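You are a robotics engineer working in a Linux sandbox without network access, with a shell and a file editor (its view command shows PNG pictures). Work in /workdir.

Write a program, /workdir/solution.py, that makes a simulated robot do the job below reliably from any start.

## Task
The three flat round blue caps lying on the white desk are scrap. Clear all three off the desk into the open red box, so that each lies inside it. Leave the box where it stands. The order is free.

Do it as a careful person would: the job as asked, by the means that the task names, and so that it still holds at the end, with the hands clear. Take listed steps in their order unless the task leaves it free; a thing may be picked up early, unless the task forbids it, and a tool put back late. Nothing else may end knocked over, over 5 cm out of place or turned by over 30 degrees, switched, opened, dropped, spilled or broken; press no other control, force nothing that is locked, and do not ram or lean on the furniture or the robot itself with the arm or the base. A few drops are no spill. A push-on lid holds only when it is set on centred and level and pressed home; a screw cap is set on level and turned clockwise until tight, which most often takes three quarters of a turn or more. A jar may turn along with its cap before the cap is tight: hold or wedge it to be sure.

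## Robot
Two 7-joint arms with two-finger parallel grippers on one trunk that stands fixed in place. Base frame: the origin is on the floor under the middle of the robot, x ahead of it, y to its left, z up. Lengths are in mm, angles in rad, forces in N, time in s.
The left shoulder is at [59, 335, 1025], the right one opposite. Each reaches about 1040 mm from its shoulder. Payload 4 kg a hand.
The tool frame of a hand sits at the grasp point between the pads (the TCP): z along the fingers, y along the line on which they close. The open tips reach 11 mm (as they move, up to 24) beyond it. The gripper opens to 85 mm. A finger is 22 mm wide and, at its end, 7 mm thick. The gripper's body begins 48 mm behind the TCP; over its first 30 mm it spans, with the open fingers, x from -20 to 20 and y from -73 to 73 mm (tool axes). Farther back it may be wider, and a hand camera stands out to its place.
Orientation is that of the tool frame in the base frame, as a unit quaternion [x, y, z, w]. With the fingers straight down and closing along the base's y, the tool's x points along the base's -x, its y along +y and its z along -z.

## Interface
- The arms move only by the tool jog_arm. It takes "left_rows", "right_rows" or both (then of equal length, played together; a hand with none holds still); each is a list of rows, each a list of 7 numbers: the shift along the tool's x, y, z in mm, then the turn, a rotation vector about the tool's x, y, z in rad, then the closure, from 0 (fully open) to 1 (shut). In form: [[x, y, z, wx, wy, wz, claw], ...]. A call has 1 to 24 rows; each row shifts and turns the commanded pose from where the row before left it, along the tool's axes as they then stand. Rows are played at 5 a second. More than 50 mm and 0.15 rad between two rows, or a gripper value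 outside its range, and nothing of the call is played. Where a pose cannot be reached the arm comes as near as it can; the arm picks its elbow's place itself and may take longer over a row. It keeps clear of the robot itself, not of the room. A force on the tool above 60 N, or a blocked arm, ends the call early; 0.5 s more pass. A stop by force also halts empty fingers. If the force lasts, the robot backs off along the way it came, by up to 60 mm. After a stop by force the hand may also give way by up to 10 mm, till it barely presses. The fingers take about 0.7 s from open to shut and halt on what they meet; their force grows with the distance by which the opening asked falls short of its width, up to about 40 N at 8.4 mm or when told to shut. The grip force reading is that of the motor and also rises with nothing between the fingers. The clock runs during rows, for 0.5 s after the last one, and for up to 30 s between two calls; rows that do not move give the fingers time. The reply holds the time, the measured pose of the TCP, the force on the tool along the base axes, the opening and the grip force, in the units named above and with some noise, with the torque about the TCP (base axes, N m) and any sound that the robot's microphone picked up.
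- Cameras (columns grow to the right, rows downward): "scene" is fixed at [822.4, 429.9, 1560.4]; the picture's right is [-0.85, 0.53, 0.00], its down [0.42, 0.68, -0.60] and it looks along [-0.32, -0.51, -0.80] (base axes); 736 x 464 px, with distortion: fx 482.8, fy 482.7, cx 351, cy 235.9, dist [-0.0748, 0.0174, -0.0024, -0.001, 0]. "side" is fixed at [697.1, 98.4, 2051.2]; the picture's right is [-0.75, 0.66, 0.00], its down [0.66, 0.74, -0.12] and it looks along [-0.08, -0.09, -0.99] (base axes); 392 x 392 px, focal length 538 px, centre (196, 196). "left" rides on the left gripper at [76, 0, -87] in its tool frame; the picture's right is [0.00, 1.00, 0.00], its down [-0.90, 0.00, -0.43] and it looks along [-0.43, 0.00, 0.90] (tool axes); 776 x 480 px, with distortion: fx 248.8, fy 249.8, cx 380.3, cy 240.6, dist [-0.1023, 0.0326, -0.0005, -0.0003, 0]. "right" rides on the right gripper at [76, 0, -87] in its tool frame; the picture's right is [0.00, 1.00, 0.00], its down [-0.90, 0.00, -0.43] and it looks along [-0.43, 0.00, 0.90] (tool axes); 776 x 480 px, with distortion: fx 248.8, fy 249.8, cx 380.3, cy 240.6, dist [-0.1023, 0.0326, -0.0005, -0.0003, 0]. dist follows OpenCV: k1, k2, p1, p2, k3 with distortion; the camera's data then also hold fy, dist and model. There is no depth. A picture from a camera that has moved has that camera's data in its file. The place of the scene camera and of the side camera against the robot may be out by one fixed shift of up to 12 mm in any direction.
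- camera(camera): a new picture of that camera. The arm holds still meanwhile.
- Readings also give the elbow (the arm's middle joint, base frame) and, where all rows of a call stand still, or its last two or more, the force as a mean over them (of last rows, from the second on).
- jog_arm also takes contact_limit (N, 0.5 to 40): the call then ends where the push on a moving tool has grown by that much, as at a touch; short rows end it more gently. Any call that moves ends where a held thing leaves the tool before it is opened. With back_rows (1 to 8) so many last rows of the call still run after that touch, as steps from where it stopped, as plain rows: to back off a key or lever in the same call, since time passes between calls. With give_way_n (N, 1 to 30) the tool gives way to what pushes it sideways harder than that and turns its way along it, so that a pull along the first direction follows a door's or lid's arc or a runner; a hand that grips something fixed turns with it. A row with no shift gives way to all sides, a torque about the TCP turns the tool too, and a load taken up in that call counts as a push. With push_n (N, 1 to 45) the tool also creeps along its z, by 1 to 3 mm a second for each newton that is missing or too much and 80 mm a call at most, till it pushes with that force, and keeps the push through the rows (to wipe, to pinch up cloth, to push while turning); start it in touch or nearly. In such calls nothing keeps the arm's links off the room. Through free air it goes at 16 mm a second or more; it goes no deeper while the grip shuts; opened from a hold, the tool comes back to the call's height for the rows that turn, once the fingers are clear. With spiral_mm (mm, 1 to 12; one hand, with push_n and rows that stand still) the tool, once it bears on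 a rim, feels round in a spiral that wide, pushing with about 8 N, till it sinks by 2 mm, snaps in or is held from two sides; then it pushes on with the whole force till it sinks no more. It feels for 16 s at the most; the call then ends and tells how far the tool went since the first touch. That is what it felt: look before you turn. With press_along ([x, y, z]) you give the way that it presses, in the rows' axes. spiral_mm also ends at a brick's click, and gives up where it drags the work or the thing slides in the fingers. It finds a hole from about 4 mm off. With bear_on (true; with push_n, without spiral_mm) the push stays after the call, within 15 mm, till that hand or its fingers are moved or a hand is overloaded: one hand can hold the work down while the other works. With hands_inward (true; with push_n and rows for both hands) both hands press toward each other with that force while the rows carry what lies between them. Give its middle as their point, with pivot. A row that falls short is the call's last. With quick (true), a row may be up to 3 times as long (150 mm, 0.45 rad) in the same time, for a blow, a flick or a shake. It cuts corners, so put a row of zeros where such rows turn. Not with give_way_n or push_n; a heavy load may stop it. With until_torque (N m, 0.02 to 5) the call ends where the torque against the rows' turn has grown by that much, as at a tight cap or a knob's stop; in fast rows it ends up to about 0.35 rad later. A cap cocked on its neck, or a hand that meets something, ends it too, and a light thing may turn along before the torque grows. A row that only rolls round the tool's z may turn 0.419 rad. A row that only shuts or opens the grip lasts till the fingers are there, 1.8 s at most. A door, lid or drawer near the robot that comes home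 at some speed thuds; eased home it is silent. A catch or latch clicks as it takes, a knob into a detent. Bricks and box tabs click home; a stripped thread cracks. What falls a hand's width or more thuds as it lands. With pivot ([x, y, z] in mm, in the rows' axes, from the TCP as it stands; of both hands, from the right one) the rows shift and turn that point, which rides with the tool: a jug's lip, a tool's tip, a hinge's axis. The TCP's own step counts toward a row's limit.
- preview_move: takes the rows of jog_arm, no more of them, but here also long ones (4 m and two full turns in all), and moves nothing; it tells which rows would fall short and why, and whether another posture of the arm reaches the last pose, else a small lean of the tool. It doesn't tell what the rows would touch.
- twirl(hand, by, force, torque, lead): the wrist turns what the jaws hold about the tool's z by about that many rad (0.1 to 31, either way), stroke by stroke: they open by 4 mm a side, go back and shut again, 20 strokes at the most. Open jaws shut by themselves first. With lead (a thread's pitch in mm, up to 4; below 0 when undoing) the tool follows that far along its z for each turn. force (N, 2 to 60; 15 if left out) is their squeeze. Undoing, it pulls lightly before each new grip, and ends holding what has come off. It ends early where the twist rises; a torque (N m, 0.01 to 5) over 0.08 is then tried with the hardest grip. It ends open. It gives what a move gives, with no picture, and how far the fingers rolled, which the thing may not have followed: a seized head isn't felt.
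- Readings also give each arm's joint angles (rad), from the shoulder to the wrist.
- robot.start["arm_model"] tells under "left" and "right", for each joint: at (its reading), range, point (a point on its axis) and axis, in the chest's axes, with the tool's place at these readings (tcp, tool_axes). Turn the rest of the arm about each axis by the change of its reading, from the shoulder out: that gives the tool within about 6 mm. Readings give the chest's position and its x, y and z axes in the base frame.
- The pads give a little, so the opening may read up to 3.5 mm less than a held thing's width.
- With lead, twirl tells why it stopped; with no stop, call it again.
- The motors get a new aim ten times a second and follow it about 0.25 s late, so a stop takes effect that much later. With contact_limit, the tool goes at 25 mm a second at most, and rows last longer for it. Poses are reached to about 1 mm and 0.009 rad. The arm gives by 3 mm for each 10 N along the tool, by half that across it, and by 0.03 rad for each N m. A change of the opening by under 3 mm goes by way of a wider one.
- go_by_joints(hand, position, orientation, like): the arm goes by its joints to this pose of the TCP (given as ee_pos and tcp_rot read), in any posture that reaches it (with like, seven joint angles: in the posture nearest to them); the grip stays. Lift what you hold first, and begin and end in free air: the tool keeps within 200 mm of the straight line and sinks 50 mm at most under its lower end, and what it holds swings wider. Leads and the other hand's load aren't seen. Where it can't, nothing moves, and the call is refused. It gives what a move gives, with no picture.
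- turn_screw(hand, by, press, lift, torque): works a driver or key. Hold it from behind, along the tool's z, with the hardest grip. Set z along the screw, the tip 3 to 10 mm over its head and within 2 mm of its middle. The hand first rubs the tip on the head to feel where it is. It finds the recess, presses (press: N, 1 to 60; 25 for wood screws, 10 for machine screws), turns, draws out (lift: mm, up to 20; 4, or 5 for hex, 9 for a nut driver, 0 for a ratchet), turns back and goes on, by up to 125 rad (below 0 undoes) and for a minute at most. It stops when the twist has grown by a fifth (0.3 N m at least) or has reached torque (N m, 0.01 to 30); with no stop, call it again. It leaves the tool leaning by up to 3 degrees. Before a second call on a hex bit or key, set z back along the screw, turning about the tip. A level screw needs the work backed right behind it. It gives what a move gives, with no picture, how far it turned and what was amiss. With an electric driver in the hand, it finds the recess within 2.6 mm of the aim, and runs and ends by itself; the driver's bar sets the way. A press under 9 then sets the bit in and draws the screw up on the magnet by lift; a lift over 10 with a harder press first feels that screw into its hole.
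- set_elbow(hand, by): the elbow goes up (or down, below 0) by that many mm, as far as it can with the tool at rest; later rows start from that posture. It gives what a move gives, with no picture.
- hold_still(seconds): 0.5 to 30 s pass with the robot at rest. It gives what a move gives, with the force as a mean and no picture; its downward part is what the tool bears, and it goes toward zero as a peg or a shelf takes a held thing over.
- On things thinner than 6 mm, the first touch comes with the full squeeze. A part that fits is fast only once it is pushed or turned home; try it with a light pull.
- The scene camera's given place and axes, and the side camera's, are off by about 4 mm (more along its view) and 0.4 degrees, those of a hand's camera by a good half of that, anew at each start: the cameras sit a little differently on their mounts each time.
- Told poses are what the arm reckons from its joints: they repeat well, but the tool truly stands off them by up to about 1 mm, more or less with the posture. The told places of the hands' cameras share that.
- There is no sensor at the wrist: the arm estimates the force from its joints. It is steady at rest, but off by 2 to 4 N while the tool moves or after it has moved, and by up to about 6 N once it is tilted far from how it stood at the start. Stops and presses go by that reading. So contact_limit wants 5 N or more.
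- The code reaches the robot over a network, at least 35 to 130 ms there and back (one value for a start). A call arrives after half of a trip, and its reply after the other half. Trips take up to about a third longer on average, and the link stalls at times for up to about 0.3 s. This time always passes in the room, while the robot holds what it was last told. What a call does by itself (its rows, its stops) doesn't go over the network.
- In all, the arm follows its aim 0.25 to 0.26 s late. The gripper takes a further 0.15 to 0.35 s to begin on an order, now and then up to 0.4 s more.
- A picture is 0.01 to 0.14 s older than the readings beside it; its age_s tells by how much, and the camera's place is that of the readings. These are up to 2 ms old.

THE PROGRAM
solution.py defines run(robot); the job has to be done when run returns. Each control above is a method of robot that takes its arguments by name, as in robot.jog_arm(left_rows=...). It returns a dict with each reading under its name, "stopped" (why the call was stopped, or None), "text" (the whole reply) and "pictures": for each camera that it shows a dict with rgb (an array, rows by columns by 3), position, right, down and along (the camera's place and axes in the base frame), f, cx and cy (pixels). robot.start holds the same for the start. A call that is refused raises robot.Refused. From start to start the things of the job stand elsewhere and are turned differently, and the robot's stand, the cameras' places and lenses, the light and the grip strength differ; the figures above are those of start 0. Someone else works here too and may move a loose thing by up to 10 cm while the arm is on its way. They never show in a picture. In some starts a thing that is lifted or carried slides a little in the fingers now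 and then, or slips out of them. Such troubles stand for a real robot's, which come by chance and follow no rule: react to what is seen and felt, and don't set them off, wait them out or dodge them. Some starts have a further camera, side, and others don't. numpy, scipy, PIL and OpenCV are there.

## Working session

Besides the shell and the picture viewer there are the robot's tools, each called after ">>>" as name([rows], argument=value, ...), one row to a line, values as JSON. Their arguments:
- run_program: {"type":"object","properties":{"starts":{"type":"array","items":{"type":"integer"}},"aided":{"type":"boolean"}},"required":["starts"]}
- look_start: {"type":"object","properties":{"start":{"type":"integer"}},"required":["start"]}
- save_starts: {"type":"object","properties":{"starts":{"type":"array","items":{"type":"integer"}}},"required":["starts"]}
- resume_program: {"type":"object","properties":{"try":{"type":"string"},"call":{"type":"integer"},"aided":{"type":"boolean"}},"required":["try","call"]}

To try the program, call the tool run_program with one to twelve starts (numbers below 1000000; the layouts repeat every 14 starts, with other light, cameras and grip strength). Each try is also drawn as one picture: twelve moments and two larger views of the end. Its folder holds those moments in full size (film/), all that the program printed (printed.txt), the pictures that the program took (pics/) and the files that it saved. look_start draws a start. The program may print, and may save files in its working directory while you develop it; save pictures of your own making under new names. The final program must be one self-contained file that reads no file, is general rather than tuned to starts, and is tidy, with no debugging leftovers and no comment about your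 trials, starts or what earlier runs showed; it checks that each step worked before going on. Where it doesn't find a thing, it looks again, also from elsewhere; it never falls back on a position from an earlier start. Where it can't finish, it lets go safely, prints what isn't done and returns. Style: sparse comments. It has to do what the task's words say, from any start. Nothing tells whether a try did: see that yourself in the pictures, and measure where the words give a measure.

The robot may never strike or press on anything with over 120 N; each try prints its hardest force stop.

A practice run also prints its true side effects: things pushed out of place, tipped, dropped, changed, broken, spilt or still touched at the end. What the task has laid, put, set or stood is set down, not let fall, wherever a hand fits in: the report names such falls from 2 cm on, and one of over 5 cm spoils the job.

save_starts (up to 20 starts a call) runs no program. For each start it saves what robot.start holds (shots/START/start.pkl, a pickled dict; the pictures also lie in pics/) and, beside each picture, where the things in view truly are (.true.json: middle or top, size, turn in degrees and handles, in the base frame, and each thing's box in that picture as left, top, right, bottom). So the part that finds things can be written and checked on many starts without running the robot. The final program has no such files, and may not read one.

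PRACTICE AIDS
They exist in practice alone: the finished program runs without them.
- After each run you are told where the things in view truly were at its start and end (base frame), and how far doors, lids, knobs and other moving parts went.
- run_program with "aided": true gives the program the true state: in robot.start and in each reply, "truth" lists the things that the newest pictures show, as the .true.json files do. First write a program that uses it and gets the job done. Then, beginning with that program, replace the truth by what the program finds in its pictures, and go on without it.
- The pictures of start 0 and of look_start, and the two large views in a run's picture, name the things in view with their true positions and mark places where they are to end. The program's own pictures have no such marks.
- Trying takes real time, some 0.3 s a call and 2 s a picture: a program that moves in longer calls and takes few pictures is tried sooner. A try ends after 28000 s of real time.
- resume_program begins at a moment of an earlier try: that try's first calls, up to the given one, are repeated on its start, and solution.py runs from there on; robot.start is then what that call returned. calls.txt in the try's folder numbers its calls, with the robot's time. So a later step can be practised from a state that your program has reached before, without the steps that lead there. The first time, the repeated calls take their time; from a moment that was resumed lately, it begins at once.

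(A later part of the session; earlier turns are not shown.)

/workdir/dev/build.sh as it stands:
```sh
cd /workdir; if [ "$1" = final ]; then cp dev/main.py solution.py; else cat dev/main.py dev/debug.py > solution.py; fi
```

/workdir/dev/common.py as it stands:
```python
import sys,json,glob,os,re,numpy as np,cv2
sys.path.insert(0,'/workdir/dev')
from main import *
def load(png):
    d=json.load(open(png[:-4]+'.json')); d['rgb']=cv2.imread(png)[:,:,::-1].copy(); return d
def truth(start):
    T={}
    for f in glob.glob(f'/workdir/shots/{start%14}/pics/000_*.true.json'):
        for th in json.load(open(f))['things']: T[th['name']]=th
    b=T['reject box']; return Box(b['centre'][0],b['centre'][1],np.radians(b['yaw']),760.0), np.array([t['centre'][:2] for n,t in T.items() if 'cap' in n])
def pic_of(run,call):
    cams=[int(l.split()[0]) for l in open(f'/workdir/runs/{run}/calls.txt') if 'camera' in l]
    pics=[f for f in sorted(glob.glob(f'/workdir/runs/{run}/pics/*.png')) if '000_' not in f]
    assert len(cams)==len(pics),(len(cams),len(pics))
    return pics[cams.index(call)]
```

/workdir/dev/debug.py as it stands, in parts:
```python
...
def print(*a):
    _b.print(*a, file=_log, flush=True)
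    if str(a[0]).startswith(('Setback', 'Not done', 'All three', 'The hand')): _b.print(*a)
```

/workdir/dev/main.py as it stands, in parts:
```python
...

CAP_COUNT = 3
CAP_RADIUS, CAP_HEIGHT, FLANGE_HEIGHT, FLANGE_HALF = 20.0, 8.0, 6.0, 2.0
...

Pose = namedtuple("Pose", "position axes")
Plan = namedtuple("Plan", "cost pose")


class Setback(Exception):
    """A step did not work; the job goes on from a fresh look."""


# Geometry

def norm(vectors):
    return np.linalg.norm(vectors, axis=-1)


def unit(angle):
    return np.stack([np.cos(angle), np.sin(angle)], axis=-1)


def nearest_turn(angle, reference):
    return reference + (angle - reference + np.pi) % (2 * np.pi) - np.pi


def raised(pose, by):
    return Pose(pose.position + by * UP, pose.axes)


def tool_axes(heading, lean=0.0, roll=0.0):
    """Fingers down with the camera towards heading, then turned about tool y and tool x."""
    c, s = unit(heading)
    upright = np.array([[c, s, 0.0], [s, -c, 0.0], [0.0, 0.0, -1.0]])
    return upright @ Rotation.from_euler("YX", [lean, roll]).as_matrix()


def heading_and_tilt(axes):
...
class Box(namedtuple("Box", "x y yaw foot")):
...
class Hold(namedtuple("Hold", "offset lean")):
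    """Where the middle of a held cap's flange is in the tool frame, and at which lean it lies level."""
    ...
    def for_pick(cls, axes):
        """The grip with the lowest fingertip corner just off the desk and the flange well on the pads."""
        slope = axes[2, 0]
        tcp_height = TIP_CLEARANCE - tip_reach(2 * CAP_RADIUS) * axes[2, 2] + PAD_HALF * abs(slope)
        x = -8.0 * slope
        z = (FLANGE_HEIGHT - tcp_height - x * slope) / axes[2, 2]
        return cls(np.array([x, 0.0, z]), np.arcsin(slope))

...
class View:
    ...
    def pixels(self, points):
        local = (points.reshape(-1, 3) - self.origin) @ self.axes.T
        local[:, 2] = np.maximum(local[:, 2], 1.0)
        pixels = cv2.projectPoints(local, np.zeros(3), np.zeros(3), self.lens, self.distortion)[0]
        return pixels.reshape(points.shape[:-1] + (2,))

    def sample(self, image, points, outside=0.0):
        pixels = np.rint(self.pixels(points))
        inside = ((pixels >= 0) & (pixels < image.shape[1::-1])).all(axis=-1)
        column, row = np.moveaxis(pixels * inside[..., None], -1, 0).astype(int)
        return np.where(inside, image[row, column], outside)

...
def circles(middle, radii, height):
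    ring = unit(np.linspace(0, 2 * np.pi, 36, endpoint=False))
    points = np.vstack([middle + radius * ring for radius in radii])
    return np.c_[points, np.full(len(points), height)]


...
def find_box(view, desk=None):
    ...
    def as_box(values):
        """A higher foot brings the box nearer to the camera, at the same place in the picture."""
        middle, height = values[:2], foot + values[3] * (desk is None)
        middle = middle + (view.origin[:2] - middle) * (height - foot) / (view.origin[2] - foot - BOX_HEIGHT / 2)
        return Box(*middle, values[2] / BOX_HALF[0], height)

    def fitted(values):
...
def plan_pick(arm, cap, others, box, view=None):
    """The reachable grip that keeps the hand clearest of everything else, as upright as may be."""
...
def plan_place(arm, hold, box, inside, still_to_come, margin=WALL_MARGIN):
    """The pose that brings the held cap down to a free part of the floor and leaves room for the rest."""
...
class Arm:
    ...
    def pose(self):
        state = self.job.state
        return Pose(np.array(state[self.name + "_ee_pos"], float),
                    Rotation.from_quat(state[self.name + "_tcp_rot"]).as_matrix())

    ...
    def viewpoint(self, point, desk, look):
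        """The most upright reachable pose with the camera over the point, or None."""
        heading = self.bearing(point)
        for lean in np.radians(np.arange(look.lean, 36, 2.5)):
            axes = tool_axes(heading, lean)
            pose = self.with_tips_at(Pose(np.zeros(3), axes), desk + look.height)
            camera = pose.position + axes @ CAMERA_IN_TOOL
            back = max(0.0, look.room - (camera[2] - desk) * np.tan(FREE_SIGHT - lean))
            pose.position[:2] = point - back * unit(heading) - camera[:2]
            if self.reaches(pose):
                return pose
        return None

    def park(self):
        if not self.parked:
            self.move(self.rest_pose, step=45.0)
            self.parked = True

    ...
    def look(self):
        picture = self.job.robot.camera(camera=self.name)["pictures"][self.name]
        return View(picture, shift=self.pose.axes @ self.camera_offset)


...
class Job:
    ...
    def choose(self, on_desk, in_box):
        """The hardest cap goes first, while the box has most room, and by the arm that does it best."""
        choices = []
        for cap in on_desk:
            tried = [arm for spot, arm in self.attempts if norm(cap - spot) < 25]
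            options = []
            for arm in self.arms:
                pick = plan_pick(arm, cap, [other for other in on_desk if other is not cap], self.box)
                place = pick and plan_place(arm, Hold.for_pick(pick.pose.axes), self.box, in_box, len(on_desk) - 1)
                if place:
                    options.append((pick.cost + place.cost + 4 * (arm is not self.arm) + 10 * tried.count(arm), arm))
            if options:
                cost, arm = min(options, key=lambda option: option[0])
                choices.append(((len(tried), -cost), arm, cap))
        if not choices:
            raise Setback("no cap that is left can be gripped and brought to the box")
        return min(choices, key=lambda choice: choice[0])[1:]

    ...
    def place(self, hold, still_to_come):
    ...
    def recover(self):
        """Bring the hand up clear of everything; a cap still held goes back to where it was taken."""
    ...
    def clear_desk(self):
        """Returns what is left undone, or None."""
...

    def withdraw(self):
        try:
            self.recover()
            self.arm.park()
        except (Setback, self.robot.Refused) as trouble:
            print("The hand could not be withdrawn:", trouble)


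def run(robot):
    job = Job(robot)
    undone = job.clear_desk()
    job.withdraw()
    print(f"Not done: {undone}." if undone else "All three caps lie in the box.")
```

>>> run_program(starts=[1,2,3,5,7,12])

```text
start 1: the program ran to its end; ended at 198 s after 141 calls; force stops 0; side effects: none; picture: runs/016_start1/film.png
truly, at the start (base frame, mm): dispensed cylinder cap middle [731.0, -139.0, 764.0], turned -63.0 degrees; reject box middle [667.0, 51.0, 787.0], turned 94.0 degrees; stray cylinder cap middle [529.0, 61.0, 764.0], turned 85.0 degrees; cylinder cap middle [610.0, -182.0, 764.0], turned 25.0 degrees
truly, at the end (base frame, mm): dispensed cylinder cap middle [653.0, 16.0, 768.0], turned -91.0 degrees; reject box middle [667.0, 51.0, 787.0], turned 94.0 degrees; stray cylinder cap middle [649.0, 73.0, 768.0], turned 76.0 degrees; cylinder cap middle [685.0, 49.0, 768.0], turned 15.0 degrees; emergency stop middle [444.0, 698.0, 888.0], slid to 0.0 (shut 0.0, open 7.0)
truly, parts that move: emergency stop slides from 0 (shut) to 7 (open) mm: 0 at the start, 0 to 0 on the way, 0 at the end; air shut-off valve turns from 0 (shut) to 90 (open) degrees: 90 at the start, 90 to 90 on the way, 90 at the end; enter key slides from 0 (shut) to 2 (open) mm: -0 at the start, -0 to -0 on the way, -0 at the end; laptop lid turns from 0 (shut) to 130 (open) degrees: 112 at the start, 112 to 112 on the way, 112 at the end; pressure knob turns from -90 (shut) to 90 (open) degrees: 90 at the start, 90 to 90 on the way, 90 at the end
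Setback: INJECTED rim drop 10 mm outside at [694. -32.]
Setback: INJECTED rim drop 11 mm outside at [704. -33.]
Setback: the cap is no longer where it was seen
All three caps lie in the box.

start 2: the program ran to its end; ended at 176 s after 132 calls; force stops 0; side effects: none; picture: runs/016_start2/film.png
truly, at the start (base frame, mm): dispensed cylinder cap middle [521.0, -118.0, 764.0], turned 83.0 degrees; reject box middle [720.0, 0.0, 787.0], turned -90.0 degrees; stray cylinder cap middle [635.0, 142.0, 764.0], turned -104.0 degrees; cylinder cap middle [713.0, -154.0, 764.0], turned -7.0 degrees; network cable middle [810.0, 65.0, 750.0]
truly, at the end (base frame, mm): dispensed cylinder cap middle [708.0, -1.0, 768.0], turned 57.0 degrees; reject box middle [720.0, 0.0, 787.0], turned -90.0 degrees; stray cylinder cap middle [738.0, 35.0, 768.0], turned -145.0 degrees; cylinder cap middle [739.0, -34.0, 768.0], turned -79.0 degrees; emergency stop middle [444.0, 698.0, 888.0], slid to 0.0 (shut 0.0, open 7.0)
truly, parts that move: emergency stop slides from 0 (shut) to 7 (open) mm: 0 at the start, 0 to 0 on the way, 0 at the end; enter key slides from 0 (shut) to 2 (open) mm: -0 at the start, -0 to -0 on the way, -0 at the end; laptop lid turns from 0 (shut) to 130 (open) degrees: 112 at the start, 112 to 112 on the way, 112 at the end; air shut-off valve turns from 0 (shut) to 90 (open) degrees: 90 at the start, 90 to 90 on the way, 90 at the end; pressure knob turns from -90 (shut) to 90 (open) degrees: 90 at the start, 90 to 90 on the way, 90 at the end
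Setback: INJECTED rim drop 9 mm outside at [718. -85.]
Setback: INJECTED rim drop 1 mm outside at [719. -76.]
All three caps lie in the box.

start 3: the program ran to its end; ended at 155 s after 115 calls; force stops 0; side effects: none; picture: runs/016_start3/film.png
truly, at the start (base frame, mm): dispensed cylinder cap middle [644.0, 120.0, 764.0], turned -110.0 degrees; reject box middle [748.0, -78.0, 787.0], turned 78.0 degrees; stray cylinder cap middle [576.0, -36.0, 764.0], turned -54.0 degrees; cylinder cap middle [591.0, -165.0, 764.0], turned 117.0 degrees
truly, at the end (base frame, mm): dispensed cylinder cap middle [759.0, -107.0, 768.0], turned -172.0 degrees; reject box middle [748.0, -78.0, 787.0], turned 78.0 degrees; stray cylinder cap middle [754.0, -35.0, 768.0], turned -157.0 degrees; cylinder cap middle [733.0, -74.0, 768.0], turned 111.0 degrees; air shut-off valve middle [409.0, 712.0, 934.0], turned to 90.0 degrees (shut 0.0, open 90.0); emergency stop middle [494.0, 698.0, 888.0], slid to 0.0 (shut 0.0, open 7.0)
truly, parts that move: air shut-off valve turns from 0 (shut) to 90 (open) degrees: 90 at the start, 90 to 90 on the way, 90 at the end; emergency stop slides from 0 (shut) to 7 (open) mm: 0 at the start, 0 to 0 on the way, 0 at the end; pressure knob turns from -90 (shut) to 90 (open) degrees: 90 at the start, 90 to 90 on the way, 90 at the end; laptop lid turns from 0 (shut) to 130 (open) degrees: 112 at the start, 112 to 112 on the way, 112 at the end; enter key slides from 0 (shut) to 2 (open) mm: -0 at the start, -0 to -0 on the way, -0 at the end
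Setback: the cap is no longer where it was seen
Setback: INJECTED rim drop 3 mm outside at [702. -79.]
Setback: INJECTED rim drop 14 mm outside at [ 682. -115.]
All three caps lie in the box.

start 5: the program ran to its end; ended at 213 s after 160 calls; force stops 0; side effects: none; picture: runs/016_start5/film.png
truly, at the start (base frame, mm): dispensed cylinder cap middle [690.0, 156.0, 764.0], turned -117.0 degrees; reject box middle [700.0, -53.0, 787.0], turned 95.0 degrees; stray cylinder cap middle [545.0, -65.0, 764.0], turned -146.0 degrees; cylinder cap middle [522.0, 31.0, 764.0], turned 135.0 degrees
truly, at the end (base frame, mm): dispensed cylinder cap middle [686.0, -60.0, 768.0], turned -58.0 degrees; reject box middle [700.0, -53.0, 787.0], turned 95.0 degrees; stray cylinder cap middle [723.0, -82.0, 768.0], turned -100.0 degrees; cylinder cap middle [720.0, -26.0, 768.0], turned 102.0 degrees
truly, parts that move: emergency stop slides from 0 (shut) to 7 (open) mm: 0 at the start, 0 to 0 on the way, 0 at the end; air shut-off valve turns from 0 (shut) to 90 (open) degrees: 90 at the start, 90 to 90 on the way, 90 at the end; pressure knob turns from -90 (shut) to 90 (open) degrees: 90 at the start, 90 to 90 on the way, 90 at the end; enter key slides from 0 (shut) to 2 (open) mm: -0 at the start, -0 to -0 on the way, -0 at the end
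Setback: INJECTED rim drop 11 mm outside at [697.  35.]
Setback: INJECTED rim drop 2 mm outside at [694.  21.]
Setback: this arm cannot reach into the box
All three caps lie in the box.

start 7: the program ran to its end; ended at 204 s after 148 calls; force stops 0; side effects: none; picture: runs/016_start7/film.png
truly, at the start (base frame, mm): dispensed cylinder cap middle [707.0, 125.0, 764.0], turned -163.0 degrees; reject box middle [690.0, 9.0, 787.0], turned 91.0 degrees; stray cylinder cap middle [527.0, 126.0, 764.0], turned 41.0 degrees; cylinder cap middle [605.0, -163.0, 764.0], turned -67.0 degrees
truly, at the end (base frame, mm): dispensed cylinder cap middle [676.0, 8.0, 768.0], turned -69.0 degrees; reject box middle [690.0, 9.0, 787.0], turned 91.0 degrees; stray cylinder cap middle [710.0, -22.0, 768.0], turned 64.0 degrees; cylinder cap middle [708.0, 42.0, 768.0], turned -11.0 degrees; air shut-off valve middle [359.0, 712.0, 934.0], turned to 90.0 degrees (shut 0.0, open 90.0); emergency stop middle [444.0, 698.0, 888.0], slid to 0.0 (shut 0.0, open 7.0); pressure knob middle [292.0, 711.0, 934.0], turned to 90.0 degrees (shut -90.0, open 90.0)
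truly, parts that move: air shut-off valve turns from 0 (shut) to 90 (open) degrees: 90 at the start, 90 to 90 on the way, 90 at the end; emergency stop slides from 0 (shut) to 7 (open) mm: 0 at the start, 0 to 0 on the way, 0 at the end; pressure knob turns from -90 (shut) to 90 (open) degrees: 90 at the start, 90 to 90 on the way, 90 at the end
Setback: INJECTED rim drop 8 mm outside at [645. -73.]
Setback: the cap is no longer where it was seen
Setback: INJECTED rim drop 9 mm outside at [702.  94.]
All three caps lie in the box.

start 12: the program ran to its end; ended at 181 s after 138 calls; force stops 0; side effects: none; picture: runs/016_start12/film.png
truly, at the start (base frame, mm): dispensed cylinder cap middle [619.0, -89.0, 764.0], turned -64.0 degrees; reject box middle [704.0, 137.0, 787.0], turned -90.0 degrees; stray cylinder cap middle [547.0, 105.0, 764.0], turned 16.0 degrees; cylinder cap middle [706.0, -17.0, 764.0], turned -44.0 degrees
truly, at the end (base frame, mm): dispensed cylinder cap middle [723.0, 105.0, 768.0], turned 111.0 degrees; reject box middle [704.0, 137.0, 787.0], turned -90.0 degrees; stray cylinder cap middle [723.0, 161.0, 768.0], turned 33.0 degrees; cylinder cap middle [687.0, 133.0, 768.0], turned 63.0 degrees; emergency stop middle [444.0, 698.0, 888.0], slid to 0.0 (shut 0.0, open 7.0)
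truly, parts that move: emergency stop slides from 0 (shut) to 7 (open) mm: 0 at the start, 0 to 0 on the way, 0 at the end; air shut-off valve turns from 0 (shut) to 90 (open) degrees: 90 at the start, 90 to 90 on the way, 90 at the end; pressure knob turns from -90 (shut) to 90 (open) degrees: 90 at the start, 90 to 90 on the way, 90 at the end; cap pusher slides from 0 (shut) to 80 (open) mm: 0 at the start, 0 to 0 on the way, 0 at the end
Setback: the cap is no longer where it was seen
Setback: INJECTED rim drop 11 mm outside at [673.  51.]
Setback: INJECTED rim drop 4 mm outside at [660.  63.]
All three caps lie in the box.
```

```bash
cd /workdir && for s in 1 2 3 5 7 12; do echo == $s; grep -A14 "INJECTED" runs/016_start$s/log.txt | grep -v "rows=\|box \[[0-9]\|adopt" | cut -c1-130 | head -12; grep "slid" runs/016_start$s/log.txt | tr -d ' ' | tr '\n' ' '; echo; done; grep -B22 -A22 "cannot reach" runs/016_start5/log.txt | sh dev/lg
```

```text
== 1
Setback: INJECTED rim drop 10 mm outside at [694. -32.]
    caps desk [[718.1, -65.2], [530.4, 61.9], [612.4, -182.1]] box []
    caps desk [[529.8, 68.6], [609.4, -172.1], [715.0, -53.6]] box []
CHOOSE right [718.1, -65.2]
    caps desk [[718.7, -66.5], [530.2, 62.7]] box []
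PICK [718.7, -66.5] cost 2.7 h 82.0 lean 5.0
    caps desk [[527.9, 61.8], [717.2, -65.9]] box []
    caps desk [[717.5, -65.7]] box []
--
Setback: INJECTED rim drop 11 mm outside at [704. -33.]
    caps desk [[708.7, -86.1], [529.7, 62.8], [611.7, -181.3]] box []
    caps desk [[529.7, 68.5], [705.7, -78.7], [609.3, -172.3]] box []
slid[1.3,0.2,-2.2,-0.3] slid[-3.7,1.0,4.8,0.7] slid[0.7,-1.5,-1.2,-0.1] slid[-0.1,1.3,-0.3,-0.4] slid[-0.5,-1.0,1.6,1.2] slid[-1.1,0.3,0.5,0.6] slid[-1.1,-0.8,-0.0,0.1] slid[1.1,0.2,-1.8,-3.0] slid[-3.6,-0.2,6.0,0.7] slid[-1.9,0.5,2.6,2.0] slid[-0.6,0.5,-0.0,1.1] 
== 2
Setback: INJECTED rim drop 9 mm outside at [718. -85.]
    caps desk [[639.1, 143.9], [720.7, -98.4], [522.7, -116.1]] box []
    caps desk [[637.1, 146.9], [519.7, -117.6]] box []
CHOOSE right [720.7, -98.4]
    caps desk [[640.4, 140.7], [721.3, -100.9], [523.4, -118.3]] box []
PICK [721.3, -100.9] cost 9.4 h 89.0 lean 13.0
    caps desk [[718.0, -97.1], [520.0, -114.7]] box []
    caps desk [[518.8, -115.7], [718.0, -98.2]] box []
--
Setback: INJECTED rim drop 1 mm outside at [719. -76.]
    caps desk [[638.5, 142.8], [724.6, -101.4], [522.1, -117.1]] box []
    caps desk [[637.1, 146.9], [519.7, -117.6]] box []
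slid[-2.7,-0.5,3.2,-0.5] slid[-1.6,-0.0,1.4,0.0] slid[-0.0,0.3,-0.3,-1.6] slid[-1.9,0.4,1.6,-0.2] slid[1.0,-0.6,-1.3,-0.0] slid[-1.7,0.4,1.4,-0.9] slid[-1.5,-0.3,1.5,0.1] slid[1.1,0.0,-1.8,-2.4] slid[-6.7,-2.2,11.2,3.1] slid[-4.7,1.0,7.9,-1.5] slid[-1.5,0.8,3.7,9.4] slid[-1.1,-0.8,2.1,3.6] slid[-0.6,0.2,2.8,12.8] 
== 3
Setback: INJECTED rim drop 3 mm outside at [702. -79.]
    caps desk [[645.3, 123.5], [593.1, -163.0]] box [[755.9, -33.4]]
    caps desk [[647.6, 124.4], [592.5, -163.2]] box []
CHOOSE right [593.1, -163.0]
    caps desk [[592.6, -163.6]] box []
PICK [592.6, -163.6] cost 0.0 h 18.0 lean 0.0
    caps desk [[592.5, -163.9]] box []
    caps desk [[592.2, -164.3]] box []
--
Setback: INJECTED rim drop 14 mm outside at [ 682. -115.]
    caps desk [[645.3, 123.4], [651.0, -107.3]] box [[755.9, -33.8]]
    caps desk [[647.5, 124.4], [651.2, -106.6]] box []
slid[-1.4,1.2,2.6,0.5] slid[-1.7,-0.4,1.8,-0.7] slid[-1.4,0.1,2.4,-0.5] slid[-0.9,-0.6,1.7,-1.0] slid[-0.8,0.2,0.7,1.5] slid[-0.7,0.3,2.2,-0.3] slid[-1.2,0.3,2.3,0.4] slid[0.2,-0.9,-1.8,-0.9] 
== 5
Setback: INJECTED rim drop 11 mm outside at [697.  35.]
    caps desk [[694.1, 56.4], [546.3, -66.8], [523.1, 29.6]] box []
    caps desk [[693.0, 62.6], [522.1, 35.4], [545.4, -60.7]] box []
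CHOOSE left [694.1, 56.4]
    caps desk [[693.9, 56.4], [546.4, -66.8]] box []
PICK [693.9, 56.4] cost 3.5 h -84.0 lean 5.0
    caps desk [[543.9, -68.1], [692.1, 55.4], [521.2, 28.2]] box []
    caps desk [[543.0, -68.2], [520.3, 28.3], [691.7, 55.7]] box []
--
Setback: INJECTED rim drop 2 mm outside at [694.  21.]
    caps desk [[546.6, -66.7], [523.5, 29.8], [638.4, 152.1]] box []
    caps desk [[637.1, 161.2], [522.1, 35.5], [545.5, -60.6]] box []
slid[-2.4,-0.3,1.7,-0.7] slid[-2.3,0.1,2.6,0.1] slid[-1.3,0.3,2.2,0.2] slid[-2.3,-0.1,3.2,1.9] slid[1.4,-0.1,-1.3,-2.6] slid[-3.9,-0.1,7.3,0.0] slid[-4.4,-0.1,8.1,1.3] slid[0.9,0.5,-1.4,-1.0] slid[-1.7,-0.0,1.8,-0.9] slid[-1.8,-0.4,-2.4,-0.3] slid[0.5,0.3,-6.5,-0.9] slid[-0.1,0.0,-6.3,-0.9] slid[0.9,0.7,-6.1,-0.5] slid[0.2,-1.1,-5.1,0.2] slid[-0.9,-2.9,2.0,-1.4] slid[-2.1,-0.0,3.8,-0.3] slid[1.5,0.0,-2.8,-2.2] 
== 7
Setback: INJECTED rim drop 8 mm outside at [645. -73.]
    caps desk [[705.3, 127.1], [637.9, -93.2], [523.5, 128.8]] box []
    caps desk [[638.9, -96.6], [705.4, 124.7]] box []
CHOOSE right [637.9, -93.2]
    caps desk [[528.9, 128.2], [640.4, -94.4]] box []
PICK [640.4, -94.4] cost 1.0 h 62.0 lean 0.0
    caps desk [[639.9, -90.9]] box []
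    caps desk [[640.7, -90.3]] box []
--
Setback: INJECTED rim drop 9 mm outside at [702.  94.]
    caps desk [[638.1, -93.0], [667.5, 142.4], [523.7, 129.1]] box []
    caps desk [[638.8, -96.6], [667.5, 139.7]] box []
slid[-1.1,0.8,2.0,0.2] slid[0.0,0.5,-0.2,1.0] slid[0.0,-0.6,0.1,1.9] slid[0.9,0.3,-0.2,1.3] slid[0.2,-0.3,-0.4,-0.6] slid[2.5,0.5,-3.2,-1.2] slid[-0.2,-0.1,-0.3,0.5] slid[1.1,-0.6,-0.8,-1.9] slid[-2.0,0.4,4.1,0.2] slid[-2.6,-0.1,4.6,1.2] slid[0.8,-0.2,-1.0,-3.7] 
== 12
Setback: INJECTED rim drop 11 mm outside at [673.  51.]
    caps desk [[722.0, -23.0], [609.1, -24.5], [547.6, 104.7]] box []
    caps desk [[727.3, -20.5], [550.0, 105.9], [612.4, -22.5]] box []
CHOOSE left [609.1, -24.5]
    caps desk [[609.0, -24.8], [548.2, 104.6]] box []
PICK [609.0, -24.8] cost 0.0 h -33.0 lean 0.0
    caps desk [[721.7, -25.5], [609.1, -23.5]] box []
    caps desk [[720.8, -25.7], [608.5, -23.3]] box []
--
Setback: INJECTED rim drop 4 mm outside at [660.  63.]
    caps desk [[722.0, -23.5], [643.3, -17.5], [548.1, 104.5]] box []
    caps desk [[727.2, -20.7], [646.3, -15.4], [549.9, 105.9]] box []
slid[0.4,-0.4,-0.5,-0.9] slid[0.4,-0.2,0.5,0.2] slid[0.5,-0.0,-0.4,-0.6] slid[1.1,-0.1,-0.9,-0.7] slid[-1.0,0.4,0.1,2.3] slid[-0.7,-0.4,-0.3,-0.3] slid[-0.4,0.3,-0.6,-0.6] slid[-0.3,0.2,0.4,-0.1] slid[-3.5,-0.4,4.7,1.5] slid[-2.7,-0.1,3.4,-0.0] slid[-0.1,0.6,0.3,3.2] 
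    slid [-1.7,-0.0,1.8,-0.9]
  t=152.9 left rows=5  p=[637.5,-15.7,867.4] w=39.3 F=[-0.7,-1.6,0.0] q4=0.703 
    box [701.8,-54.7,94.6,759.3]
    adopt [701.8,-54.7,94.6,759.3] cam [0.1,-0.2,-0.3]
    slid [-1.8,-0.4,-2.4,-0.3]
    caps desk [] box [[725.0,-83.8],[688.1,-60.8]]
PLACE uv [32.0,-17.5] xy [716.7,-21.4] drop 12.6 h 7.0 tilt 23.0 inside [[-30.9,-20.8],[-5.0,14.1]]
  t=155.2 left rows=6  p=[712.9,-25.2,864.7] w=39.3 F=[-2.2,-0.9,1.4] q4=0.539 
    slid [0.5,0.3,-6.5,-0.9]
  t=157.2 left rows=6  p=[636.6,-14.9,867.3] w=39.3 F=[-1.7,-1.5,-0.3] q4=0.717 
    box [701.5,-54.6,94.6,759.3]
    adopt [701.6,-54.6,94.6,759.3] cam [0.2,-0.1,-0.3]
    slid [-0.1,0.0,-6.3,-0.9]
    caps desk [] box [[724.8,-83.8],[688.0,-60.6]]
PLACE uv [24.0,-7.5] xy [707.1,-30.1] drop 15.5 h 18.0 tilt 26.0 inside [[-30.9,-20.8],[-4.9,14.0]]
  t=160.0 left rows=8  p=[705.3,-32.0,862.9] w=38.7 F=[-1.6,-0.3,2.9] q4=0.621 
    slid [0.9,0.7,-6.1,-0.5]
  t=162.4 left rows=8  p=[636.5,-14.7,867.0] w=38.7 F=[0.2,-1.4,0.1] q4=0.717 
    box [702.1,-54.0,94.6,759.2]
    adopt [702.2,-54.1,94.6,759.3] cam [0.2,-0.9,-0.5]
    slid [0.2,-1.1,-5.1,0.2]
    caps desk [] box [[725.5,-83.2],[688.7,-60.2]]
Setback: this arm cannot reach into the box
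  t=164.5 left rows=5  p=[523.1,29.2,858.5] w=38.7 F=[-1.2,-0.1,-0.2] q4=1.37 
  t=170.8 left rows=26 L8.0} p=[523.0,29.6,782.6] w=38.7 F=[0.9,-0.6,0.6] q4=1.431 
  t=172.2 left rows=2  p=[523.0,29.7,782.7] w=46.8 F=[0.8,-1.1,1.0] q4=1.431 
  t=173.7 left rows=5  p=[523.1,29.6,857.4] w=46.8 F=[-0.2,-1.8,-0.3] q4=1.37 
  t=175.2 left rows=4  p=[636.7,-15.0,932.4] w=57.6 F=[-1.3,-0.9,-1.3] q4=0.579 
    box [701.6,-54.9,94.6,759.0]
    adopt [701.8,-55.0,94.6,759.3] cam [0.4,0.3,-0.9]
    caps desk [[522.4,30.2]] box [[725.0,-84.1],[688.1,-61.1]]
    caps desk [[521.2,35.6]] box [[687.0,-53.9],[725.4,-76.5]]
CHOOSE right [522.4,30.2]
  t=179.8 left rows=10  p=[419.1,334.0,1055.4] w=57.6 F=[-0.6,-1.6,0.6] q4=1.693 
  t=182.5 right rows=11  p=[462.0,-16.2,891.9] w=58.5 F=[-1.0,-0.1,0.5] q4=1.506 
    caps desk [[521.3,33.6]] box []
PICK [521.3,33.6] cost 0.0 h 39.0 lean 0.0
  t=184.6 right rows=3  p=[521.6,33.4,858.1] w=57.9 F=[-1.4,0.6,0.7] q4=1.22 
    caps desk [[520.8,33.9]] box [[723.7,-81.4],[683.4,-55.9]]
  t=187.6 right rows=10 L10.0} p=[520.2,34.7,798.5] w=57.9 F=[-1.0,0.9,0.9] q4=1.276 
    caps desk [[520.6,33.3]] box []
  t=188.5 right rows=1  p=[521.0,32.5,787.2] w=57.9 F=[-1.9,1.4,1.0] q4=1.286 
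  t=191.7 right rows=16 L7.0} p=[520.4,33.8,779.7] w=58.5 F=[-1.4,0.4,1.0] q4=1.288 STOP 13 
    caps desk [[521.3,33.5]] box []
  t=192.6 right rows=1  p=[520.9,33.2,783.5] w=57.9 F=[-1.9,0.2,0.0] q4=1.276 
```

```bash
cd /workdir && python3 - <<'E'
import glob,cv2,numpy as np,sys
sys.path.insert(0,'dev')
from common import *
tiles=[]
for s in (1,2,3,5,7,12):
    f=[p for p in sorted(glob.glob(f'runs/016_start{s}/pics/*.png')) if 'left' in p or 'right' in p][-1]
    v=View(load(f)); b,_=truth(s)
    c=v.pixels(np.array([[b.x,b.y,780.]]))[0].astype(int)
    im=cv2.imread(f); im=cv2.copyMakeBorder(im,100,100,100,100,0)
    t=im[c[1]+100-80:c[1]+100+80,c[0]+100-100:c[0]+100+100]
    t=cv2.resize(t,None,fx=2.2,fy=2.2,interpolation=cv2.INTER_CUBIC); t=np.clip(t*1.6,0,255).astype(np.uint8)
    tiles.append(t)
cv2.imwrite('dev/m.png',np.vstack([np.hstack(tiles[:3]),np.hstack(tiles[3:])]))
E
```

```text
(no output)
```

View /workdir/dev/m.png

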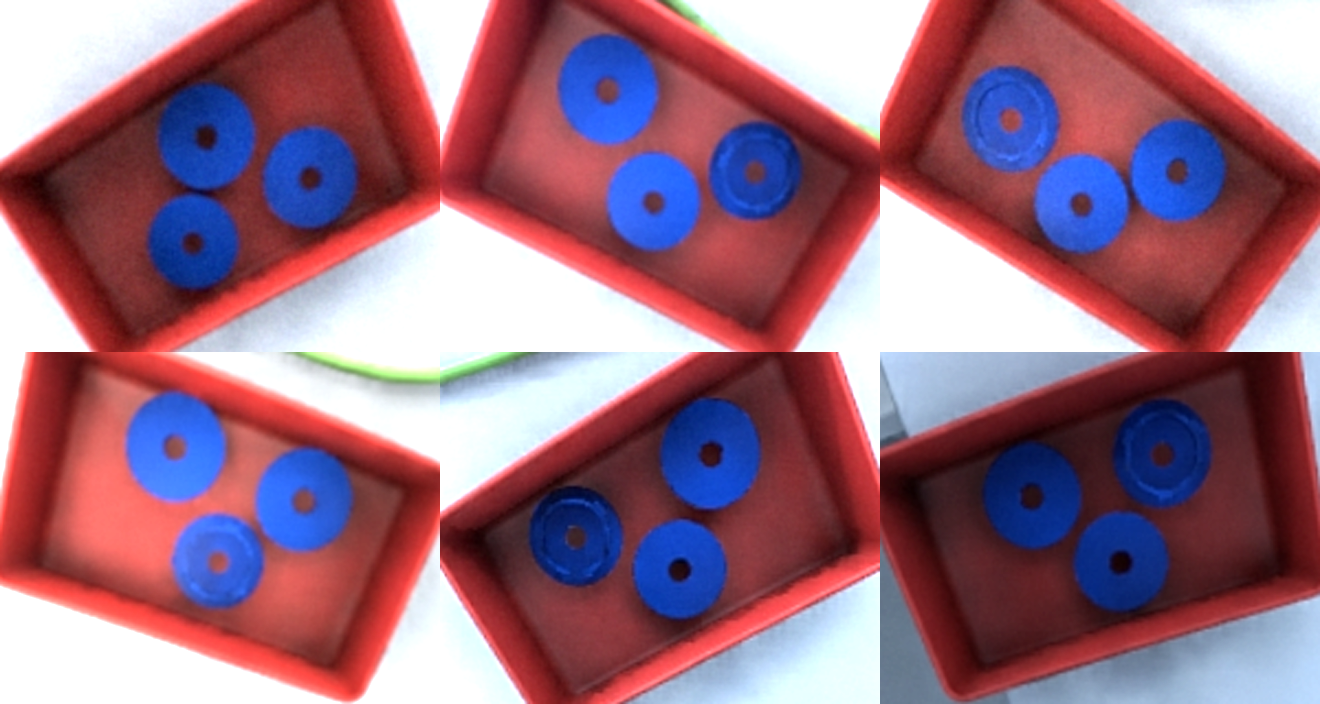

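```bash
cd /workdir && python3 - <<'E'
s=open('dev/main.py').read()
old=s[s.index('CAP_COUNT = 3'):s.index('class Setback')]
new='''Pose = namedtuple("Pose", "position axes")
Plan = namedtuple("Plan", "cost pose")
Look = namedtuple("Look", "tip_height room_past_fingers least_lean_degrees")

UP = np.array([0.0, 0.0, 1.0])

CAP_COUNT = 3
CAP_RADIUS, CAP_HEIGHT, FLANGE_HEIGHT, FLANGE_HALF = 20.0, 8.0, 6.0, 2.0
BOX_HALF = np.array([75.0, 45.0])
BOX_HEIGHT, BOX_WALL, BOX_FLOOR, BOX_CORNER = 55.0, 3.0, 4.0, 8.0
USUAL_DESK_HEIGHT = 740.0

SIDES = {"left": 1, "right": -1}
REST_JOINTS = [0.0, 0.15, 0.0, 1.7, 0.0, 1.3, 0.0]
FULL_OPENING, PICK_OPENING, RELEASE_OPENING = 85.0, 58.0, 47.0
PAD_HALF = 11.0
CAMERA_IN_TOOL = np.array([76.0, 0.0, -87.0])
FREE_SIGHT = np.radians(28)  # the hand camera sees past the fingers up to this angle from tool z

CARRY_HEIGHT = BOX_HEIGHT + 20.0
TIP_CLEARANCE = 1.0
WALL_MARGIN = 4.0
LARGEST_DROP = 15.0
SPOT_GRID = np.arange(-44, 45, 4.0), np.arange(-17.5, 18, 2.5)
SPOTS = np.array(list(product(*SPOT_GRID)))
MAX_ROUNDS = 14

CAP_LOOK, BOX_LOOK = Look(110.0, 65.0, 0), Look(85.0, 90.0, 0)
SURVEY_LOOK, WIDE_LOOK = Look(150.0, 110.0, 0), Look(220.0, 100.0, 20)
SEARCH_POINTS = np.array([(520.0, 0.0), (560.0, -200.0), (560.0, 200.0), (740.0, 0.0)])


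'''
s=s.replace(old,new)
s=s.replace('np.arange(look.lean, 36, 2.5)','np.arange(look.least_lean_degrees, 36, 2.5)').replace('desk + look.height','desk + look.tip_height').replace('look.room - ','look.room_past_fingers - ')
s=s.replace('''    def withdraw(self):
        try:
            self.recover()
            self.arm.park()
        except (Setback, self.robot.Refused) as trouble:
            print("The hand could not be withdrawn:", trouble)
''','''    def withdraw(self):
        for _ in range(3):
            try:
                self.recover()
                self.arm.park()
                return
            except (Setback, self.robot.Refused) as trouble:
                print("The hand could not be withdrawn:", trouble)
''')
s=s.replace('''    undone = job.clear_desk()
    job.withdraw()
''','''    try:
        undone = job.clear_desk()
    finally:
        job.withdraw()
''')
open('dev/main.py','w').write(s)
E
python3 -m pyflakes dev/main.py 2>&1 | head; awk 'length>115{print FILENAME": "FNR": "length}' dev/main.py
python3 - <<'E'
import ast,re
s=open('/workdir/dev/main.py').read(); t=ast.parse(s)
names=set()
for n in ast.walk(t):
    if isinstance(n,(ast.FunctionDef,ast.ClassDef)): names.add(n.name)
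    if isinstance(n,ast.Name) and isinstance(n.ctx,ast.Store): names.add(n.id)
    if isinstance(n,ast.Attribute) and isinstance(n.ctx,ast.Store): names.add(n.attr)
    if isinstance(n,ast.alias): names.add(n.asname or n.name)
print('once only:',[x for x in names if len(re.findall(r'\b'+x+r'\b',s))<2])
E
grep -n "#" dev/main.py; grep -n "open(\|print(" dev/main.py
```

```text
python3.13: No module named pyflakes
dev/main.py: 692: 117
once only: ['run']
27:FREE_SIGHT = np.radians(28)  # the hand camera sees past the fingers up to this angle from tool z
46:# Geometry
154:# Vision
235:        # Seen at a slant, the flange's side widens the outline.
347:# Planning
435:# Motion
560:# The job
738:        # The tips swing out as they shut, so the touch with open fingers lies below the grip pose.
553:            print(f"The {self.name} arm keeps its posture:", refusal)
839:                print("Setback:", trouble)
849:                print("The hand could not be withdrawn:", trouble)
858:    print(f"Not done: {undone}." if undone else "All three caps lie in the box.")
```

```bash
cd /workdir && awk 'length>110{print FNR": "$0}' dev/main.py
```

```text
277:         middle = middle + (view.origin[:2] - middle) * (height - foot) / (view.origin[2] - foot - BOX_HEIGHT / 2)
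297:     """Fit the held cap to its outline, since it may slide or tip between the pads; None if it does not show."""
331:     return view.sample(view.light | view.red, circles(cap, (CAP_RADIUS + 12,), desk), outside=0.5).mean() > 0.5
488:         count = int(max(norm(travel) / step, np.hypot(end_heading - heading, norm(end_tilt - tilt)) / 0.13)) + 1
643:         """Once the desk has been felt, the box's size in the picture shows the camera's error along its view."""
690:                 place = pick and plan_place(arm, Hold.for_pick(pick.pose.axes), self.box, in_box, len(on_desk) - 1)
692:                     options.append((pick.cost + place.cost + 4 * (arm is not self.arm) + 10 * tried.count(arm), arm))
760:         """The hold as it now is. The cap lies midway between the pads, which shows the camera's sideways error."""
```

```bash
cd /workdir && python3 - <<'E'
s=open('dev/main.py').read()
def r(a,b):
    global s
    assert s.count(a)==1,a
    s=s.replace(a,b)
r('''        middle, height = values[:2], foot + values[3] * (desk is None)
        middle = middle + (view.origin[:2] - middle) * (height - foot) / (view.origin[2] - foot - BOX_HEIGHT / 2)
        return Box(*middle, values[2] / BOX_HALF[0], height)
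''','''        rise = values[3] * (desk is None)
        middle = values[:2] + (view.origin[:2] - values[:2]) * rise / (view.origin[2] - foot - BOX_HEIGHT / 2)
        return Box(*middle, values[2] / BOX_HALF[0], foot + rise)
''')
r('"""Fit the held cap to its outline, since it may slide or tip between the pads; None if it does not show."""',
  '"""Fit the held cap to its outline, as it may slide or tip between the pads; None if it does not show."""')
r('''    return view.sample(view.light | view.red, circles(cap, (CAP_RADIUS + 12,), desk), outside=0.5).mean() > 0.5
''','''    around = circles(cap, (CAP_RADIUS + 12,), desk)
    return view.sample(view.light | view.red, around, outside=0.5).mean() > 0.5
''')
r('''        count = int(max(norm(travel) / step, np.hypot(end_heading - heading, norm(end_tilt - tilt)) / 0.13)) + 1
''','''        turn = np.hypot(end_heading - heading, norm(end_tilt - tilt))
        count = int(max(norm(travel) / step, turn / 0.13)) + 1
''')
r('''"""Once the desk has been felt, the box's size in the picture shows the camera's error along its view."""''',
  '''"""Once the desk has been felt, the box's apparent size shows the camera's error along its view."""''')
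r('''                place = pick and plan_place(arm, Hold.for_pick(pick.pose.axes), self.box, in_box, len(on_desk) - 1)
                if place:
                    options.append((pick.cost + place.cost + 4 * (arm is not self.arm) + 10 * tried.count(arm), arm))
''','''                place = pick and plan_place(arm, Hold.for_pick(pick.pose.axes), self.box, in_box, len(others))
                if place:
                    penalty = 4 * (arm is not self.arm) + 10 * tried.count(arm)
                    options.append((pick.cost + place.cost + penalty, arm))
''')
r('''            options = []
            for arm in self.arms:
                pick = plan_pick(arm, cap, [other for other in on_desk if other is not cap], self.box)
''','''            others = [other for other in on_desk if other is not cap]
            options = []
            for arm in self.arms:
                pick = plan_pick(arm, cap, others, self.box)
''')
r('''"""The hold as it now is. The cap lies midway between the pads, which shows the camera's sideways error."""''',
  '''"""The hold as it now is. The cap is midway between the pads, so a sideways error is the camera's."""''')
open('dev/main.py','w').write(s)
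E
awk 'length>110{print FNR": "$0}' dev/main.py; sh dev/build.sh final && cmp dev/main.py solution.py && python3 -c "import solution" && md5sum solution.py && tail -5 solution.py; python3 dev/t10.py 2>&1 | tail -4
```

```text
7a883044095f532620b289b33a755690  solution.py
    try:
        undone = job.clear_desk()
    finally:
        job.withdraw()
    print(f"Not done: {undone}." if undone else "All three caps lie in the box.")
fixed 1 90 none [] max [29.4 34.9  1.  31.5] t 0.15
hand 0 162 none [] max [4.7 3.5 0.7 4.3] t 0.17
hand 1 162 none [] max [4.7 3.5 0.7 4.3] t 0.16
[0. 0. 0. 0.]
```

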